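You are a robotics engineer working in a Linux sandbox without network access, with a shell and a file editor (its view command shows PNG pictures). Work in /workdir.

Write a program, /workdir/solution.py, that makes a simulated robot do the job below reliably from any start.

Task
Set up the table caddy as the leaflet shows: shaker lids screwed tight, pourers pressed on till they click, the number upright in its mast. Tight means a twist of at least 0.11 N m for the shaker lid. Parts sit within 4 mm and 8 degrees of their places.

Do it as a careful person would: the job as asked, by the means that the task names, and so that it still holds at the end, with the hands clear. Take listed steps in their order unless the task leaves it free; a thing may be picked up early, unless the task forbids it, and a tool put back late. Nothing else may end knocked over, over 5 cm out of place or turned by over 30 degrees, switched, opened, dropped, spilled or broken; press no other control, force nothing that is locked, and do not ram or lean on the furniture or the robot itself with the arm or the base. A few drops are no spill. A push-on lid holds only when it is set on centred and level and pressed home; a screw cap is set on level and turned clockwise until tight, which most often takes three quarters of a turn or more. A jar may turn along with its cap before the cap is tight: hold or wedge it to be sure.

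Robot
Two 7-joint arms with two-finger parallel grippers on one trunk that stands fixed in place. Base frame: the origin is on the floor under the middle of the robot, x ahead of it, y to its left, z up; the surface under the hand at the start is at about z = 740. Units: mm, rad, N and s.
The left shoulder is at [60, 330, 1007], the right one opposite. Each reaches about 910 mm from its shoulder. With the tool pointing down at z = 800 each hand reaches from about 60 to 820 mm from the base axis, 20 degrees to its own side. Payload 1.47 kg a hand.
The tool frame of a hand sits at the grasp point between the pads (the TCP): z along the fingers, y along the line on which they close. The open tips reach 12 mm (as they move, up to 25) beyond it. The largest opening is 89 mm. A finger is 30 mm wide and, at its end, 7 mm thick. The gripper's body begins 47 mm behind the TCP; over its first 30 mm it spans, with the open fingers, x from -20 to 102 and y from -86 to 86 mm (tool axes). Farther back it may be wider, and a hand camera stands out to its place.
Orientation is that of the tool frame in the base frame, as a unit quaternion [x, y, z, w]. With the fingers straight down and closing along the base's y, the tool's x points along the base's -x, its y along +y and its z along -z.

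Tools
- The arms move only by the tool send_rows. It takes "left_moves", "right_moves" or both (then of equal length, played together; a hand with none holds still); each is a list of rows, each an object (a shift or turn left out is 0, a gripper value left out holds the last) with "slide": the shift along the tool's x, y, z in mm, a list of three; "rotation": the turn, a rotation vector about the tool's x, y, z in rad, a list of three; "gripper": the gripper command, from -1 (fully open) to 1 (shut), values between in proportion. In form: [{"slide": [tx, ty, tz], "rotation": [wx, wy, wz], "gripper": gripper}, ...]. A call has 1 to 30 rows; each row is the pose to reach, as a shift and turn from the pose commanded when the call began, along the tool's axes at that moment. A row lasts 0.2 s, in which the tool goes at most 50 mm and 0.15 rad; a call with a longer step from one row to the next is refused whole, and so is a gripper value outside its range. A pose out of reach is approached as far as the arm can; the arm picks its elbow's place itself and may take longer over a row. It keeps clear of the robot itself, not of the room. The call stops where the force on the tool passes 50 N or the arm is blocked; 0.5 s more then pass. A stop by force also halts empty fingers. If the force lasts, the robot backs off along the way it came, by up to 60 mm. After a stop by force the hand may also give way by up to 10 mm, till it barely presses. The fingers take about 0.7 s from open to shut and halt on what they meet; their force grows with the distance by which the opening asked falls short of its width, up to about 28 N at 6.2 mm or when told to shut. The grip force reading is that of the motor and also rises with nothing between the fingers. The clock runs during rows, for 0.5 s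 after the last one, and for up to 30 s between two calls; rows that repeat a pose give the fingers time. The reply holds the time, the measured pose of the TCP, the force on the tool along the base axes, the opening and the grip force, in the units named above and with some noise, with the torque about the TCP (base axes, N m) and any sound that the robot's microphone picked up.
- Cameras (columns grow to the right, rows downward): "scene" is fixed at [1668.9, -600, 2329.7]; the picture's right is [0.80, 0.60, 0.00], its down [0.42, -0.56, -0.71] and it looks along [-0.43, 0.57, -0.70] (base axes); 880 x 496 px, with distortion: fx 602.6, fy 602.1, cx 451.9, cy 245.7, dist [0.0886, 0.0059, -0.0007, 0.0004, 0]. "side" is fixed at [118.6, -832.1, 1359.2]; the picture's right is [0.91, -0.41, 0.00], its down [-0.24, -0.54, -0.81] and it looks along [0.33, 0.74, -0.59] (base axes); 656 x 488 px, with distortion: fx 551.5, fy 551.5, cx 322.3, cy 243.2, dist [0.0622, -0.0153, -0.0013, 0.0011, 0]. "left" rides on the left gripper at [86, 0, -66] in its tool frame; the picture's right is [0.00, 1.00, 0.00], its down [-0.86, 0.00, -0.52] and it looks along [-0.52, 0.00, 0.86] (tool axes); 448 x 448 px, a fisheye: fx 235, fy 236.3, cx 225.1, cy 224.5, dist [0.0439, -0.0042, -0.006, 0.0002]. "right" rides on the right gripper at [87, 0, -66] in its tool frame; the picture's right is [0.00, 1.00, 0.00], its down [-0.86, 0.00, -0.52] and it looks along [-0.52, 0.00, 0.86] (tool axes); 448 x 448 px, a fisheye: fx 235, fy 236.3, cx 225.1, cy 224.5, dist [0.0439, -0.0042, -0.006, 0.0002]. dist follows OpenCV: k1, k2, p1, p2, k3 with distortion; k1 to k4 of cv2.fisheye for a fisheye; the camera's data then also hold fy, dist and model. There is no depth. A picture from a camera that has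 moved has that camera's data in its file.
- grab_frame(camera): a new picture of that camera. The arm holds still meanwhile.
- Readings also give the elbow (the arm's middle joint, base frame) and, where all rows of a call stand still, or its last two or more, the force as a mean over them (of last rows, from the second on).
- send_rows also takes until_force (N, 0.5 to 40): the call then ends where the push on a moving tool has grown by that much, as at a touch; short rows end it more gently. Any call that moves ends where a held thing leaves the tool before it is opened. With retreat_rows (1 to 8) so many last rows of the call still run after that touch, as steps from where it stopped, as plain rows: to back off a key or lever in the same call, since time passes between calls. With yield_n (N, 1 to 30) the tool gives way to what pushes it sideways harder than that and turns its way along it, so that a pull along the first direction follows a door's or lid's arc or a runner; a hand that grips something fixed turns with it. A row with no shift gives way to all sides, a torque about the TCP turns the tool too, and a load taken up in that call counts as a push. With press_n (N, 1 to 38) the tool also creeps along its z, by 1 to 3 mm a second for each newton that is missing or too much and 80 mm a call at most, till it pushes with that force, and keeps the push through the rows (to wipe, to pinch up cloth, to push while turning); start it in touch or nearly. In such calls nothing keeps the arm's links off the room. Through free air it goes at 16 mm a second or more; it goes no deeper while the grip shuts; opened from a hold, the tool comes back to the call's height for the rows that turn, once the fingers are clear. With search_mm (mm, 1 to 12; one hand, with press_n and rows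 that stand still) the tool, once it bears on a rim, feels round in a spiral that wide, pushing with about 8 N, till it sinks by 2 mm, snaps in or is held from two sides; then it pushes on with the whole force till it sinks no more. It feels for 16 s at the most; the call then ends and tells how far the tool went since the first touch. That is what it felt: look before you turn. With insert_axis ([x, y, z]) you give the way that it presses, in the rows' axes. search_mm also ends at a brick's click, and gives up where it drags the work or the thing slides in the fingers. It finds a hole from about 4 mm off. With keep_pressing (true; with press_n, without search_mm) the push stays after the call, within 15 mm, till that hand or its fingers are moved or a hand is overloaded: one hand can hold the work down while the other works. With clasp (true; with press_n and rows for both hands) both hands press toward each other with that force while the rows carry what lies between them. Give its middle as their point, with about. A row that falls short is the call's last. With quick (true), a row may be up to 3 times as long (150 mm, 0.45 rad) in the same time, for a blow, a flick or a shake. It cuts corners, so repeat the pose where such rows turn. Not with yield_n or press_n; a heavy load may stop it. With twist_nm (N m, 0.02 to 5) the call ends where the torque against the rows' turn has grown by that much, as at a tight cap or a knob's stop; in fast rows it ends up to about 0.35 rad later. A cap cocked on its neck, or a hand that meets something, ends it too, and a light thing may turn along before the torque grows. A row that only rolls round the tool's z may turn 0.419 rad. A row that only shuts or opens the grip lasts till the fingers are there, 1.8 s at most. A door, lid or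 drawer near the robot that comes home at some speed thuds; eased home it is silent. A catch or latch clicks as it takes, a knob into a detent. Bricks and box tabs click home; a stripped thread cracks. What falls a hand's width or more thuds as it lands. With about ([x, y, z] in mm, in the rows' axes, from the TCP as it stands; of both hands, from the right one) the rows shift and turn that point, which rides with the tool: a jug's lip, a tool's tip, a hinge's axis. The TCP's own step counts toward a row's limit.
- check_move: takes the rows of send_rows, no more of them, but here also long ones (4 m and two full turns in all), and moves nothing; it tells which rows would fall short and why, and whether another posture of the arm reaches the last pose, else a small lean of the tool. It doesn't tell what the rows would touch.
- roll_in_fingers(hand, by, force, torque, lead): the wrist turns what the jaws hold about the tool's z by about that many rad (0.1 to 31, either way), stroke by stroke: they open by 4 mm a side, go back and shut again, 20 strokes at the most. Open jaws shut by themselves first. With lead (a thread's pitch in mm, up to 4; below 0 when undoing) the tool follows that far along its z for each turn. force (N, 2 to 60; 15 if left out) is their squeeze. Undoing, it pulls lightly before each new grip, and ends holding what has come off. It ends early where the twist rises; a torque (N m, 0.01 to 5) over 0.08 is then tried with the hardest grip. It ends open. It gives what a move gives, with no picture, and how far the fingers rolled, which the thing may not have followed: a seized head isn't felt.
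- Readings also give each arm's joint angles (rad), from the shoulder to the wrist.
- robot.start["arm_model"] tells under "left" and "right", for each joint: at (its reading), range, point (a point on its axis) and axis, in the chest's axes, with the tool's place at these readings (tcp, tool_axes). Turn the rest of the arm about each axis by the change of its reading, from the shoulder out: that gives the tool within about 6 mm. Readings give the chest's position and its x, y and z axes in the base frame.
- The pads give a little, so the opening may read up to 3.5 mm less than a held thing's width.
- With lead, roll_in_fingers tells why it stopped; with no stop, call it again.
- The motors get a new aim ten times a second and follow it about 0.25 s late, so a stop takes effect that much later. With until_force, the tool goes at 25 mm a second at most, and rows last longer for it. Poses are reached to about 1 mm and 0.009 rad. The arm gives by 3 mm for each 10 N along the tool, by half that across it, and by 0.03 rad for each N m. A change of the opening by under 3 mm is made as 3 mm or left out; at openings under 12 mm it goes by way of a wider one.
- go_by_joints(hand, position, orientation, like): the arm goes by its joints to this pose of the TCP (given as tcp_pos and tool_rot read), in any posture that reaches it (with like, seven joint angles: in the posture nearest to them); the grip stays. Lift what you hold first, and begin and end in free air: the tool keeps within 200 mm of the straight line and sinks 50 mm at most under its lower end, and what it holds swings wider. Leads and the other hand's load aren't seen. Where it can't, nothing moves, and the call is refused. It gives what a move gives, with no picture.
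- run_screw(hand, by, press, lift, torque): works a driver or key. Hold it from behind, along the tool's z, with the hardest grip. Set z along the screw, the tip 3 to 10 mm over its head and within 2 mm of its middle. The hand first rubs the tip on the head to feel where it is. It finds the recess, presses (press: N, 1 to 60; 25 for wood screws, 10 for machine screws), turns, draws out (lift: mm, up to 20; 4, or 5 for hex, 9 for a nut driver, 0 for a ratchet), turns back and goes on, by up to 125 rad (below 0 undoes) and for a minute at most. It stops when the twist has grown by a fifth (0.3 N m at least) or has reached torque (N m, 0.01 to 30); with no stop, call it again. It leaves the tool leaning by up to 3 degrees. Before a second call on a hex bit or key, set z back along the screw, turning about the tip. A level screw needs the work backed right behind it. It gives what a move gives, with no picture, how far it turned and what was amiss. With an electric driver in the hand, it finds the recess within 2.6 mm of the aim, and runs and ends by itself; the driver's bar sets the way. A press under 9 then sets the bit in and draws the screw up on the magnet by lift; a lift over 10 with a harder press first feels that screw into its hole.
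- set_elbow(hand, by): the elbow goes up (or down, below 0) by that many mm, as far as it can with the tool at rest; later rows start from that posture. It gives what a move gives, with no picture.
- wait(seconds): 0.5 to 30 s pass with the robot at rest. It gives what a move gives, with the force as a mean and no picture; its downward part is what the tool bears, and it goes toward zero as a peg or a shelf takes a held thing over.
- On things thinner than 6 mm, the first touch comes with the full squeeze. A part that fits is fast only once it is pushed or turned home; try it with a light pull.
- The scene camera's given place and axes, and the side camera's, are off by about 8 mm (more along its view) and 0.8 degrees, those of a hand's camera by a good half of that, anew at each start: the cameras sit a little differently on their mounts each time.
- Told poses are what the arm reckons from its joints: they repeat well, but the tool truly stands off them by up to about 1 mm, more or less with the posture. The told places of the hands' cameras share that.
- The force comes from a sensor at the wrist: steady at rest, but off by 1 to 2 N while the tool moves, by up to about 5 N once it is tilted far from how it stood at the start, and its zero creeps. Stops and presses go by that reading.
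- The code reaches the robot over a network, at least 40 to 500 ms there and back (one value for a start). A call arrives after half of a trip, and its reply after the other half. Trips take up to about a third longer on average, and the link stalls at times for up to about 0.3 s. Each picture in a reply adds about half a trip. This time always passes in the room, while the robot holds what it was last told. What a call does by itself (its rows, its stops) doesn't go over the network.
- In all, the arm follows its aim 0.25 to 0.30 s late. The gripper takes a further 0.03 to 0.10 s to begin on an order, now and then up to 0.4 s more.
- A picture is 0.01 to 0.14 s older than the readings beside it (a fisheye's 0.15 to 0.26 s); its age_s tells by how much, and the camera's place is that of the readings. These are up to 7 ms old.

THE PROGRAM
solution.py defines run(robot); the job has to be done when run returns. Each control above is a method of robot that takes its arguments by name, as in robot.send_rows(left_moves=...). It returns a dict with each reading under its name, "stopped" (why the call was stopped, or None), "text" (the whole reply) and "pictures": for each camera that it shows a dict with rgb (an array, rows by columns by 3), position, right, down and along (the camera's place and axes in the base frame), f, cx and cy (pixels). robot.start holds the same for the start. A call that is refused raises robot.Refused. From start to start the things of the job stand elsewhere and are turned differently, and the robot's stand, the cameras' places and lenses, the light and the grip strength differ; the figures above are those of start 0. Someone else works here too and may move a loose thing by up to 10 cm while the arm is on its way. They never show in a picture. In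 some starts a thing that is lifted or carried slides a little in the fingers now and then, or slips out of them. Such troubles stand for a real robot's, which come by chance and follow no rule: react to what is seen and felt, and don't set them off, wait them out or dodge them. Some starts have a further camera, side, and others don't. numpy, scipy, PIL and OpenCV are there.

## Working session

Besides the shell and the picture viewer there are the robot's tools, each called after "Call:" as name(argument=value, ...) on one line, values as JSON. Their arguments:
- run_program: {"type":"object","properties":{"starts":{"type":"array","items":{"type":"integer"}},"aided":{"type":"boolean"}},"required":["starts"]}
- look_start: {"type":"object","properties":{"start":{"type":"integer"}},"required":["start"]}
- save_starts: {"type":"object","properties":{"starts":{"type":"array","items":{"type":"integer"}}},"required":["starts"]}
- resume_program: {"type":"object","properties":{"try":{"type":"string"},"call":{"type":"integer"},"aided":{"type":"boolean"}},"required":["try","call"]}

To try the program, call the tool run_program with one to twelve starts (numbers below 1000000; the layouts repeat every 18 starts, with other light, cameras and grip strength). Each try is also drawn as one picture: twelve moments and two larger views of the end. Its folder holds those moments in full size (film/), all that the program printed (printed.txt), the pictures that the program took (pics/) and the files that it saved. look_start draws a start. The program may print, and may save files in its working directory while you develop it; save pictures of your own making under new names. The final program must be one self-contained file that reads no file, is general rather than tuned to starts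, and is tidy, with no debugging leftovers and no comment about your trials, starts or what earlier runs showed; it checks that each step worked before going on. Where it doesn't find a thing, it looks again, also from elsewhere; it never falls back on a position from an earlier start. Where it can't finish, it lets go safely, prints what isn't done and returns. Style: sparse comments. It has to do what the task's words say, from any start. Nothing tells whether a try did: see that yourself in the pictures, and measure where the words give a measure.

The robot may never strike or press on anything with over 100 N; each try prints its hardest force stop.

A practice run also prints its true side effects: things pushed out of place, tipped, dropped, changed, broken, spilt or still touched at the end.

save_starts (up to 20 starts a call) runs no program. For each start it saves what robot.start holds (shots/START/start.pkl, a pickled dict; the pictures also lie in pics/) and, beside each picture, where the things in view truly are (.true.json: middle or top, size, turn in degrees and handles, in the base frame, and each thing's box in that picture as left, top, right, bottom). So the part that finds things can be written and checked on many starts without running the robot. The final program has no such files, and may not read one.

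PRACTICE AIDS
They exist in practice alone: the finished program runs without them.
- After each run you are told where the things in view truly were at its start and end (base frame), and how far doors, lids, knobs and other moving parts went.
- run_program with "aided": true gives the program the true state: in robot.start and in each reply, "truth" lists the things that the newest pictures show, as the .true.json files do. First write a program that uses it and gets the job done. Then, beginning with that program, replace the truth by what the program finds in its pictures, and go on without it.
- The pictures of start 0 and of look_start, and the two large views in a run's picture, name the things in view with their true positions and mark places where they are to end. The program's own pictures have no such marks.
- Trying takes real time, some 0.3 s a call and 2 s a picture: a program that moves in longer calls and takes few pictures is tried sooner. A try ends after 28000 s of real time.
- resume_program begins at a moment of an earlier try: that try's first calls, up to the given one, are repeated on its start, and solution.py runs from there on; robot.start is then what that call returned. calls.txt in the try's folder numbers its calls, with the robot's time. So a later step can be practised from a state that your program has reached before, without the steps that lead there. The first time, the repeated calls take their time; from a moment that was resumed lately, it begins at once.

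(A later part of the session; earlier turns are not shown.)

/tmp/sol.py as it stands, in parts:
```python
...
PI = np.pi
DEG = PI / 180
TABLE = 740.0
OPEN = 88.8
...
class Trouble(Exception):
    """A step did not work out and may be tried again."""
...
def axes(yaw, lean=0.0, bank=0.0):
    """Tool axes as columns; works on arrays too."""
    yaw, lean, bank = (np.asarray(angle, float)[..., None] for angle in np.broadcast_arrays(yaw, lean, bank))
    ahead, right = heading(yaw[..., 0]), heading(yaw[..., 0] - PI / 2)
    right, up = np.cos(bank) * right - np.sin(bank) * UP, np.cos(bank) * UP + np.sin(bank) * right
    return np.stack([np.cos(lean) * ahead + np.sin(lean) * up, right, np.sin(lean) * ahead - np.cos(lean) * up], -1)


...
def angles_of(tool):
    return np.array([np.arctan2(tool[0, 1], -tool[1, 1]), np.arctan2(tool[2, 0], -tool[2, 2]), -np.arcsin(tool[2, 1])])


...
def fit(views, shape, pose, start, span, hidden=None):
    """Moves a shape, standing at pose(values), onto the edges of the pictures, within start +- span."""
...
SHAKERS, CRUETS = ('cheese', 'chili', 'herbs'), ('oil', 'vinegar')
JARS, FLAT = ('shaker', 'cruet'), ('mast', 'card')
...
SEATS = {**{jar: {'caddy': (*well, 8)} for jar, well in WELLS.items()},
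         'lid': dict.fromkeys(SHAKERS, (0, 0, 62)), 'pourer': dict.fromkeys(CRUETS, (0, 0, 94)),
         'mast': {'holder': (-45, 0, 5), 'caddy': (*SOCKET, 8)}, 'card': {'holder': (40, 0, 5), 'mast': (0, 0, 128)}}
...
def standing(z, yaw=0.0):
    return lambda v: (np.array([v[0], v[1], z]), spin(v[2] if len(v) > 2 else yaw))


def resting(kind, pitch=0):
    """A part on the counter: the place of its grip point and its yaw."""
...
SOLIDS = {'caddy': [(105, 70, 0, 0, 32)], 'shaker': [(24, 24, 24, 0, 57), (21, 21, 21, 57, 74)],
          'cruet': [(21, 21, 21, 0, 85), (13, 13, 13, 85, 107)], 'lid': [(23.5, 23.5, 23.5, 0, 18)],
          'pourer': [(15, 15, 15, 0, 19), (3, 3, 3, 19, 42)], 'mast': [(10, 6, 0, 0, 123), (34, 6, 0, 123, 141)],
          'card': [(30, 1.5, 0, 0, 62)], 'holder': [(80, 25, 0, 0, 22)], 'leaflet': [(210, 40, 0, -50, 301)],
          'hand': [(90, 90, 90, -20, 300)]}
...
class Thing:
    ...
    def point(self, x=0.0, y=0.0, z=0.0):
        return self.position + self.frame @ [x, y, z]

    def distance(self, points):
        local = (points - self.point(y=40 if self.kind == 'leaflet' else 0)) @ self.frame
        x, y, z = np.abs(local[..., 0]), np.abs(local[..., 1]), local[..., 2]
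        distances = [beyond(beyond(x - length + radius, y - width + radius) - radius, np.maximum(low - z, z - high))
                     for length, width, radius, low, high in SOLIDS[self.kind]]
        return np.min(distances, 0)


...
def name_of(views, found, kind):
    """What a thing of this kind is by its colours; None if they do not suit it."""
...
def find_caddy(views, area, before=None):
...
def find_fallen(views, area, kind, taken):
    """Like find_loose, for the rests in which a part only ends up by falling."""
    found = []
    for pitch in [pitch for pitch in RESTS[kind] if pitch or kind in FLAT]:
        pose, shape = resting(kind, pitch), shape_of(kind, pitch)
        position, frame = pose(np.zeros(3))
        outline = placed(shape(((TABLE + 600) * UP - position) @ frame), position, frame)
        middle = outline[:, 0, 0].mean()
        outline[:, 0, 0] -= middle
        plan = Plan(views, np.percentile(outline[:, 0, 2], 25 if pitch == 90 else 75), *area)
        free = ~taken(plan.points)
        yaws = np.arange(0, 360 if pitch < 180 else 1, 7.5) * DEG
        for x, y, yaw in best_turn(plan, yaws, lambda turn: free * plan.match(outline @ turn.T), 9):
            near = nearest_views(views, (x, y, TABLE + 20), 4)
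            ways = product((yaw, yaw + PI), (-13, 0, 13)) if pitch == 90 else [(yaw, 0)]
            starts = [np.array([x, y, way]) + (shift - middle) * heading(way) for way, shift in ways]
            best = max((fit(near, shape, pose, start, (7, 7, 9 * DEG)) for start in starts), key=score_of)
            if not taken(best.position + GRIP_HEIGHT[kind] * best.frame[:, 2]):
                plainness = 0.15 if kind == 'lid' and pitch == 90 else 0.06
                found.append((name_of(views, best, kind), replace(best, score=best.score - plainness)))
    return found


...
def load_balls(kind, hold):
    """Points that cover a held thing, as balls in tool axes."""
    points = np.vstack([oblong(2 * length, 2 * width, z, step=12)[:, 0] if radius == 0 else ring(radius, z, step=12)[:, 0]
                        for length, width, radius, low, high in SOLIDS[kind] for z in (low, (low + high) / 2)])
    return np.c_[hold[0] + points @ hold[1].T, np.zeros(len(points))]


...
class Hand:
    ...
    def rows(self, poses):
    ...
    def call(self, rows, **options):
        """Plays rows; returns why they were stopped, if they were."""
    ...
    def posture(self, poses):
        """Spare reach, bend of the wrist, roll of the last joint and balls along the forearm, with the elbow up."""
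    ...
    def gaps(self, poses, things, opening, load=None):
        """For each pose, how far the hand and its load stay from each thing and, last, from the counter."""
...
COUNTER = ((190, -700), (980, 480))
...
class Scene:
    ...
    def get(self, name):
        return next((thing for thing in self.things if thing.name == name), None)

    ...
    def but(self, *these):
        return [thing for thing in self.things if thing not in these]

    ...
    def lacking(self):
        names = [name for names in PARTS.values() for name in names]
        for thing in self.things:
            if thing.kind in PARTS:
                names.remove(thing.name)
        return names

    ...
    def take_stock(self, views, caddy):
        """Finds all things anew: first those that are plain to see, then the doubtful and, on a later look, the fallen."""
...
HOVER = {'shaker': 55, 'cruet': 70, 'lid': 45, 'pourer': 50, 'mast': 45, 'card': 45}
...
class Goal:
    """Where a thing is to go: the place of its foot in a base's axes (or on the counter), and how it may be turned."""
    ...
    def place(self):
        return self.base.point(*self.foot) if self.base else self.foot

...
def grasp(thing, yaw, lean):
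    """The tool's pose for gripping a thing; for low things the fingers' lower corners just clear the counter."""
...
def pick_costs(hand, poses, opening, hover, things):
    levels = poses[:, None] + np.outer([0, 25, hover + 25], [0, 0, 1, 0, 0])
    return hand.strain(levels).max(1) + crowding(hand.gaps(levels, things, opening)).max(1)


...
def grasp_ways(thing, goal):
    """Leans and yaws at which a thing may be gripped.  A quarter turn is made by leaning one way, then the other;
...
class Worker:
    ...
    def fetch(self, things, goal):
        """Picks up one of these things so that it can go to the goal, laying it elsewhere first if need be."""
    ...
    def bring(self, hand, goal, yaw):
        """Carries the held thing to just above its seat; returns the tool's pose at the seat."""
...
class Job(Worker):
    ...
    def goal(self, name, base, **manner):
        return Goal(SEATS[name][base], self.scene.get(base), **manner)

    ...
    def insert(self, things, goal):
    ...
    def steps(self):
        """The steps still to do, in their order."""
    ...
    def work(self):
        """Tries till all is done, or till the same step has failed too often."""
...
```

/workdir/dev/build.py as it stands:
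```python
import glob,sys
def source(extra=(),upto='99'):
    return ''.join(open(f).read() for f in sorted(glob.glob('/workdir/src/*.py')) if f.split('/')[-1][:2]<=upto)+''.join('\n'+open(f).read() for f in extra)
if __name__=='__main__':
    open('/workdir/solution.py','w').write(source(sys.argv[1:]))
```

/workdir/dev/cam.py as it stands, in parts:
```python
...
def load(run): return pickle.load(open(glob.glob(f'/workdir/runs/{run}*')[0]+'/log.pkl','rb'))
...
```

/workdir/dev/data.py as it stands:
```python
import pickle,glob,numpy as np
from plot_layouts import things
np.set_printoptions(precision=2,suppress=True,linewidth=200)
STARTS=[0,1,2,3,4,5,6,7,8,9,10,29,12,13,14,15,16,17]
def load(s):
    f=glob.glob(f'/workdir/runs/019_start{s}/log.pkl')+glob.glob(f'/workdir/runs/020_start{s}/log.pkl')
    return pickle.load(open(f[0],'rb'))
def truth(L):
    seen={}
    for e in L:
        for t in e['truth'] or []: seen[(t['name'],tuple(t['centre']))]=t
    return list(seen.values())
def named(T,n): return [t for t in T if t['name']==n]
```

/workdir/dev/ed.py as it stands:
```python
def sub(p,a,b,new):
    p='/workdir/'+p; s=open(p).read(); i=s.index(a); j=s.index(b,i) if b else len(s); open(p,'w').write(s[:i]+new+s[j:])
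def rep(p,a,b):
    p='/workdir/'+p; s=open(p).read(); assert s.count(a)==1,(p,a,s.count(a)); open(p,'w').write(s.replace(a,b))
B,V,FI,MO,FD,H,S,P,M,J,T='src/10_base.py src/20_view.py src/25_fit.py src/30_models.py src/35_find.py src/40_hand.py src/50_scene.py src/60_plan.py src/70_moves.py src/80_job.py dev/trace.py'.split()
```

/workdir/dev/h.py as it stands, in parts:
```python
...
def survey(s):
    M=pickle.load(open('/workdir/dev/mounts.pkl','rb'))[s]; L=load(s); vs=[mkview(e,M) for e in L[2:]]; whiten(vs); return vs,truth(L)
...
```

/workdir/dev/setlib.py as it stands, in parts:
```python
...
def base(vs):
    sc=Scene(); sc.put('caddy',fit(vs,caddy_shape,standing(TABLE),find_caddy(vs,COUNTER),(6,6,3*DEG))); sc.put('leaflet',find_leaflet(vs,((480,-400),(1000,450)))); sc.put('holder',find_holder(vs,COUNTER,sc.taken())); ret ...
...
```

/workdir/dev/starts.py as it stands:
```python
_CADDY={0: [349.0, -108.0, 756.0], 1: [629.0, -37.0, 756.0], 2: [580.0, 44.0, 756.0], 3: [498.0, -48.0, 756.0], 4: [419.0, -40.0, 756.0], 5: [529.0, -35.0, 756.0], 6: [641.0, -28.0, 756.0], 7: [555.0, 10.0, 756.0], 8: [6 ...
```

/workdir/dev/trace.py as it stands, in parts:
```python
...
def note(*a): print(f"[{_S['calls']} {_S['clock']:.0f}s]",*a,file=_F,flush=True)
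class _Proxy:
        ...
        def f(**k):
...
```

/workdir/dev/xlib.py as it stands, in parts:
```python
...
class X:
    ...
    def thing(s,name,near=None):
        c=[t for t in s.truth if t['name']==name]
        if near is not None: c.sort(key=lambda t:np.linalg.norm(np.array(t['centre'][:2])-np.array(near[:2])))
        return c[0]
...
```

```bash
cd /workdir/dev && cat > /tmp/p6.py <<'E'
from ed import *
rep(FD,"""                found.append((name_of(views, best, kind), replace(best, score=best.score - plainness)))
""","""                best.score = best.score * min(best.seen / 1.5, 1) - plainness
                found.append((name_of(views, best, kind), best))
""")
E
PYTHONPATH=.:$PYTHONPATH python3 /tmp/p6.py; cat > mock.py <<'E'
from h import *
import os,copy
def scenes():
    if os.path.exists('scenes.pkl'): return pickle.load(open('scenes.pkl','rb'))
    out={}
    for s in STARTS:
        vs,T=survey(s); sc=Scene(); sc.take_stock(vs,fit(vs,caddy_shape,standing(TABLE),find_caddy(vs,COUNTER),(6,6,3*DEG)))
        out[s%18]=[(t.name,t.kind,t.position,t.frame,t.base and t.base.name) for t in sc.things]; print(s,sc.lacking(),flush=True)
    pickle.dump(out,open('scenes.pkl','wb')); return out
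class Robot:
    class Refused(Exception): pass
    def __init__(s):
        s.start={'chest position':[0,0,1007],'stopped':None}; s.state=s.start; s.job=None; s.calls=0
        for h,y in(('left',450),('right',-450)): s.state.update({h+'_tcp_pos':[310,y,1050],h+'_tool_rot':Rotation.from_matrix(axes(np.sign(y)*50*DEG,0.)).as_quat(),h+'_grip_width':OPEN,h+'_ft_force':[0,0,0],h+'_wrist_torque':[0,0,0],h+'_joint angles':[0]*7,h+'_elbow':[0,0,2000]})
    def send_rows(s,left_moves=None,right_moves=None,**o):
        h='left' if left_moves else 'right'; rows=left_moves or right_moves; hand=s.job.hands[h=='right']; st=s.state=dict(s.state); s.calls+=1
        p,R=hand.aim; r=rows[-1]; p=p+R@r.get('slide',[0,0,0]); R=R@Rotation.from_rotvec(r.get('rotation',[0,0,0])).as_matrix()
        st[h+'_tcp_pos']=p; st[h+'_tool_rot']=Rotation.from_matrix(R).as_quat()
        st[h+'_joint angles']=[0]*6+[hand.side*hand.posture(np.r_[p,angles_of(R)[:2]])[2]]
        if 'gripper' in rows[0]: st[h+'_grip_width']=s.width if rows[0]['gripper']==1 else (1-rows[0]['gripper'])/2*OPEN
        return st
    def check_move(s,**k): return {'text':''}
class Mock(Job):
    def __init__(s,things):
        s.robot=Robot(); Job.__init__(s,s.robot); s.robot.job=s; s.log=[]; sc=s.scene
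        sc.things=[Thing(*copy.deepcopy(t[:4])) for t in things]
        for t,d in zip(sc.things,things): t.base=d[4] and sc.get(d[4])
        sc.counter=cv2.convexHull(np.float32([t.position[:2] for t in sc.things if t.kind!='leaflet']))
        sc.measure=sc.measure_held=lambda *a,**k:None
        for h in s.hands: h.look=lambda:None
    def seize(s,m): s.robot.width=m.thing.width; s.log.append('%s%d:%.0f(%.1f)'%(m.hand.name[0],m.thing.pitch,m.lean/DEG,m.cost)); Job.seize(s,m)
    def seat(s,thing,base):
        b=s.scene.get(base); thing.base=b; thing.position=b.point(*SEATS[thing.name][base]); thing.frame=b.frame
    def upto(s,name):
        for n,b in [(j,'caddy') for j in SHAKERS]+[('lid',j) for j in SHAKERS]+[(j,'caddy') for j in CRUETS]+[('pourer',j) for j in CRUETS]+[('mast','caddy'),('card','mast')]:
            t=[t for t in s.scene.things if t.name==n and (t.base is None or t.base.kind=='holder')][0]
            if (n,b)==name: return t
            s.seat(t,b)
MANNER={'shaker':dict(rise=36),'cruet':dict(rise=36),'lid':dict(rise=22,back=40,sweep=6),'pourer':dict(rise=30),'mast':dict(turns=(0,PI),rise=36),'card':dict(turns=(0,PI),rise=32)}
if __name__=='__main__':
    SC=scenes(); rng=np.random.default_rng(int(sys.argv[1]))
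    for s in map(int,sys.argv[2:]):
        o=f'{s} '
        for name,pitch in((('chili','caddy'),90),(('lid','herbs'),180),(('vinegar','caddy'),90),(('pourer','vinegar'),116),(('mast','caddy'),90),(('card','mast'),90)):
            job=Mock(SC[s]); t=job.upto(name); a=t.position[:2]; t.base=None; goal=job.goal(*name,**MANNER[t.kind]); t0=time.time()
            for _ in range(200):
                t.position,t.frame=resting(t.kind,pitch)(np.r_[a+rng.uniform(0,1)*(goal.place[:2]-a)+rng.normal(0,35,2),rng.uniform(0,2*PI)])
                pts=np.array([t.point(z=z) for z in np.linspace(0,SOLIDS[t.kind][-1][4],6)])
                if min(x.distance(pts).min() for x in job.scene.but(t))>SOLIDS[t.kind][-1 if t.kind in FLAT else 0][0]+3: break
            try: m=job.fetch([t],goal); job.bring(m.hand,goal,m.set_yaw); r=''
            except Trouble as e: r='FAIL '+str(e)[:20]
            o+=f"| {t.kind} {' '.join(job.log)} {r} {time.time()-t0:.0f}s "
        print(o,flush=True)
E
timeout 570 python3 mock.py 0
```

```text
0 []
1 []
2 []
3 []
4 []
5 []
6 []
7 []
8 []
9 []
10 []
29 []
12 []
13 []
14 []
15 []
16 []
17 []
```

```bash
cd /workdir/dev && export OMP_NUM_THREADS=1 OPENBLAS_NUM_THREADS=1; (timeout 560 python3 mock.py 0 0 1 2 3 4 5 6 7 8 > /tmp/o1.txt 2>&1 &) ; sleep 2; timeout 560 python3 mock.py 1 9 10 11 12 13 14 15 16 17 > /tmp/o2.txt 2>&1; cat /tmp/o1.txt /tmp/o2.txt
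```

```text
0 | shaker r90:-35(5.8) l0:0(2.1)  2s | lid l180:55(5.8) r90:62(1.3) r0:0(0.6)  4s | cruet r90:32(8.1) r90:48(1.0) l0:0(0.5)  5s | pourer l116:-16(2.3) l90:48(1.3)  4s | mast  FAIL no grasp takes the m 28s | card  FAIL no grasp takes the c 27s 
1 | shaker l90:-28(3.9) l0:0(1.9)  2s | lid r180:55(1.8) r90:48(1.4) r0:-8(1.1)  5s | cruet  FAIL no grasp takes the v 13s | pourer r116:16(2.4) r90:48(1.6)  3s | mast  FAIL no grasp takes the m 26s | card  FAIL no grasp takes the c 24s 
2 | shaker l90:0(2.8) r90:48(4.3) l0:0(1.9)  4s | lid r180:55(2.0) r90:48(1.3) r0:0(1.5)  5s | cruet l90:24(2.6) l90:48(1.3) l0:0(0.3)  5s | pourer r116:24(1.4) l90:48(1.4)  3s | mast r90:16(1.4) r90:62(1.6) l0:0(0.6)  14s | card  FAIL no grasp takes the c 23s 
3 | shaker l90:-16(1.7) l90:62(1.5) r0:0(1.6)  4s | lid l180:62(2.1) l90:48(1.1) l0:0(0.6)  5s | cruet l90:48(1.2) r0:0(0.1)  2s | pourer l116:-16(5.7) l90:55(1.3)  3s | mast  FAIL no grasp takes the m 28s | card  FAIL no grasp takes the c 27s 
4 | shaker r90:62(6.9) r0:0(1.7)  1s | lid r180:55(3.0) r90:55(2.0) l0:-8(1.7)  6s | cruet r90:16(2.2) l90:55(1.7) r0:0(0.3)  6s | pourer r116:16(4.9) r90:55(1.9)  3s | mast r90:-8(1.4) r90:55(1.6) r0:0(0.1)  18s | card r90:48(5.9) r0:0(0.0)  8s 
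5 | shaker r90:48(2.3) l0:0(1.6)  2s | lid  FAIL no grasp takes the l 9s | cruet l90:-28(5.8) l0:0(0.3)  2s | pourer r116:16(1.8) r90:48(1.4)  3s | mast  FAIL no grasp takes the m 29s | card  FAIL no grasp takes the c 26s 
6 | shaker l90:8(1.6) l90:48(1.7) r0:0(1.6)  4s | lid r180:55(4.7) r90:48(1.6) r0:0(1.3)  5s | cruet l90:48(3.2) r0:8(1.1)  2s | pourer r116:-16(4.6) r90:62(2.3)  3s | mast  FAIL no grasp takes the m 28s | card  FAIL no grasp takes the c 27s 
7 | shaker l90:-28(5.6) l0:0(1.6)  1s | lid r180:48(6.5) r90:48(1.9) r0:-8(1.1)  5s | cruet r90:-35(5.2) l0:0(0.2)  2s | pourer l116:16(4.5) l90:62(1.4)  3s | mast r90:48(6.2) r0:0(0.1)  7s | card l90:-28(6.5) r0:0(0.2)  9s 
9 | shaker  FAIL no grasp takes the c 11s | lid r180:55(7.3) r90:48(1.7) l0:16(3.6)  5s | cruet l90:48(3.0) r0:8(1.0)  2s | pourer r116:32(8.9) r90:62(2.6)  3s | mast  FAIL no grasp takes the m 27s | card r90:8(5.7) l90:48(2.3) r0:32(2.6)  15s 
10 | shaker  FAIL no grasp takes the c 4s | lid r180:48(2.1) r90:48(1.3) r0:-8(1.0)  5s | cruet r90:55(1.7) r0:0(0.2)  2s | pourer l116:-16(2.2) r90:62(1.6)  3s | mast r90:-8(1.0) r90:48(1.6) r0:0(0.1)  16s | card  FAIL no grasp takes the c 27s 
11 | shaker l90:48(3.0) r0:8(3.7)  2s | lid r180:62(8.9) r90:48(2.6) r0:24(7.9)  5s | cruet l90:48(1.0) r0:8(0.8)  2s | pourer r116:16(2.0) r90:48(1.7)  3s | mast  FAIL no grasp takes the m 26s | card  FAIL no grasp takes the c 24s 
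12 | shaker r90:0(1.6) r90:48(1.9) r0:0(1.9)  4s | lid r180:48(1.8) r90:48(1.3) r0:24(3.2)  4s | cruet r90:0(0.2) l90:48(0.9) r0:0(0.3)  5s | pourer l116:24(1.0) r90:48(1.4)  3s | mast r90:-24(5.6) r90:48(1.9) r0:0(0.2)  16s | card  FAIL no grasp takes the c 24s 
13 | shaker  FAIL no grasp takes the c 9s | lid r180:62(2.7) r90:48(1.1) l0:8(2.2)  5s | cruet l90:0(1.6) l90:48(1.3) l0:0(0.1)  5s | pourer l116:-16(6.3) l90:48(1.5)  3s | mast l90:-28(7.0) l0:0(0.3)  8s | card  FAIL no grasp takes the c 23s 
14 | shaker l90:8(2.0) l90:55(1.9) l0:0(2.1)  3s | lid r180:-35(3.7) r90:48(1.6) r0:-8(1.9)  4s | cruet l90:0(0.9) l90:48(1.3) r0:8(1.0)  5s | pourer l116:24(4.7) r90:62(2.6)  3s | mast  FAIL no grasp takes the m 24s | card r90:0(3.6) l90:48(4.7) l0:32(2.8)  17s 
15 | shaker r90:8(6.2) l90:48(6.6) r0:0(2.1)  3s | lid r180:48(3.0) r90:48(1.6) r0:-16(1.7)  4s | cruet r90:-28(6.3) r0:0(0.4)  2s | pourer  FAIL no grasp takes the p 9s | mast r90:8(7.8) l90:48(2.6) r0:0(0.1)  18s | card  FAIL no grasp takes the c 28s 
16 | shaker l90:48(2.5) r0:0(1.6)  2s | lid r180:62(1.7) r90:48(1.2) r0:-8(1.5)  5s | cruet r90:8(5.5) r90:48(1.5) r0:0(0.2)  6s | pourer r116:-16(5.5) r90:48(1.8)  3s | mast  FAIL no grasp takes the m 27s | card r90:62(2.1) r0:-8(0.7)  7s 
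17 | shaker l90:32(2.1) l90:48(1.7) l0:0(1.9)  4s | lid l180:48(1.0) l90:48(1.1) r0:0(0.7)  5s | cruet l90:-28(4.4) r0:0(0.6)  2s | pourer r116:16(3.3) r90:48(2.1)  3s | mast  FAIL no grasp takes the m 26s | card  FAIL no grasp takes the c 26s 
```

```bash
cd /workdir/dev && cat > /tmp/t12.py <<'E'
from mock import *
SC=scenes(); rng=np.random.default_rng(0)
for name,pitch in((('chili','caddy'),90),(('lid','herbs'),180),(('pourer','vinegar'),116),(('mast','caddy'),90),(('card','mast'),90)):
    o=name[0]+' '
    for s in range(18):
        job=Mock(SC[s]); t=job.upto(name); a=t.position[:2]; t.base=None; goal=job.goal(*name,**MANNER[t.kind])
        for _ in range(300):
            t.position,t.frame=resting(t.kind,pitch)(np.r_[a+rng.uniform(0,1)*(goal.place[:2]-a)+rng.normal(0,35,2),rng.uniform(0,2*PI)])
            pts=load_balls(t.kind,(t.position,t.frame))[:,:3]
            if min(x.distance(pts).min() for x in job.scene.but(t))>3: break
        best=np.inf; gap=-99
        for pitch2 in (0,90):
          for lean,yaws in grasp_ways(t,Goal(0,pitch=pitch2)):
            for h in job.hands:
                P_=grasp(t,yaws,lean); best=min(best,pick_costs(h,P_,t.jaws,HOVER[t.kind],job.scene.but(t)).min()); g=h.gaps(P_,job.scene.but(t),t.jaws); gap=max(gap,g[...,:-1].min(-1).max())
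        o+='%.0f(%.0f) '%(best,gap)
    print(o)
E
PYTHONPATH=.:$PYTHONPATH python3 /tmp/t12.py
```

```text
chili 0(37) 3(11) 3(14) 0(50) 0(50) 5(4) 0(44) inf(-2) 0(27) 2(12) inf(-12) 0(35) 1(21) 3(8) 3(10) 0(42) 0(39) 5(7) 
lid 1(25) 0(31) 0(71) 0(40) 0(31) inf(4) 0(68) 1(16) 0(69) 1(51) 7(7) 2(16) 1(29) 2(14) 1(25) 1(18) 0(56) 0(112) 
pourer inf(2) inf(-2) 7(7) 0(131) 1(68) 0(27) 0(78) 0(70) 0(187) inf(2) 1(29) inf(-6) 0(65) 3(7) inf(-8) 0(28) inf(-13) 9(4) 
mast 3(17) inf(-8) 1(25) inf(-3) inf(-4) inf(-3) inf(-5) 1(31) 5(5) inf(-2) inf(-0) inf(4) inf(0) inf(-12) inf(-1) inf(-1) 3(7) inf(-4) 
card inf(4) inf(-14) 0(52) inf(-10) inf(-5) inf(1) inf(4) 0(67) inf(-16) inf(-12) 1(20) inf(-13) inf(-13) inf(-15) inf(-5) inf(-2) inf(-8) inf(-7) 
```

```bash
cd /workdir/dev && cat > x5.py <<'E'
def _which(robot):
    c=[t for t in robot.start['truth'] if t['name']=='table caddy'][0]['centre']
    return min(_CADDY,key=lambda s:np.linalg.norm(np.array(_CADDY[s])-c))
_TODROP=[]; _RNG=np.random.default_rng(5); _JOB=[]
_follow=Hand.follow
def _dropping(self,poses,**o):
    t=self.held
    if t and _S.get('tag')=='bring' and t.kind in _TODROP and not getattr(_S.get('last'),'kind',0)==-1 and len(poses)>3 and not o and np.linalg.norm((poses[-1]-poses[0])[:2])>60 and _S.get('n',{}).get(t.kind)!=len(_JOB[0].steps()):
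        caddy=_JOB[0].scene.get('caddy'); far=[k for k,p in enumerate(poses[:18]) if k>0 and (_OVER or caddy.distance(np.r_[p[:2],750])>55)] or [1]
        k=int(_RNG.choice(far)); _TODROP.remove(t.kind); _S.setdefault('n',{})[t.kind]=len(_JOB[0].steps())
        rows=self.rows(poses[:k+1]); rows[k-1]['gripper']=max(1-2*(self.opening+10)/OPEN,-1); self.held=None; t.base=None
        note('DROP',t.name,poses[k]); self.call(rows); self.call([{}]*3); self.call([{'gripper':1}]); raise Trouble('dropped')
    return _follow(self,poses,**o)
Hand.follow=_dropping
def _run(robot):
    _TODROP.extend(_DROPS.get(_which(robot),())); _JOB.append(Job(robot)); _JOB[0].work()
E
cat > /tmp/d.py <<'E'
_OVER=False
_DROPS={6:['shaker','shaker','lid','pourer'],7:['lid','lid','lid','mast'],8:['cruet','cruet','pourer','card'],9:['shaker','lid','mast','card'],10:['lid','lid','cruet','mast'],11:['shaker','cruet','pourer','card']}
E
python3 build.py trace.py starts.py /tmp/d.py x5.py && python3 -c "
import sys; sys.path.insert(0,'/workdir'); import os; os.chdir('/tmp'); import solution" && cat > ../n.sh <<'E'
#!/bin/bash
# n.sh RUN [from [to]] : brief notes; with from: all lines of these calls
for d in /workdir/runs/$1*; do echo "--- $d"
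if [ -z "$2" ]; then grep -E "TROUBLE|DROP|Error|REFUSED|end real|== (restage|follow_caddy|grip_again|put_back|lay_down|inspect)" $d/notes.txt | sed 's/TROUBLE //; s/Trouble //' | cut -c1-110 | tr '\n' ';'; echo
elif [ "$2" = s ]; then grep -E "==|TAKE|TROUBLE|DROP|calibrate|Error|no way|REFUSED|end real|stock" $d/notes.txt | grep -vE "== (bring|confirm|clear)" | awk -v a=${3:-0} -v b=${4:-99999} '{n=substr($1,2)+0; if(n>=a&&n<=b)print}' | cut -c1-260
else awk -v a=$2 -v b=${3:-99999} '{n=substr($1,2)+0; if(n>=a&&n<=b)print}' $d/notes.txt | sed 's/the force on the tool changed by as much as was asked.*/FORCE/; s/  */ /g' | cut -c1-200; fi; done
E
```

```text
(no output)
```

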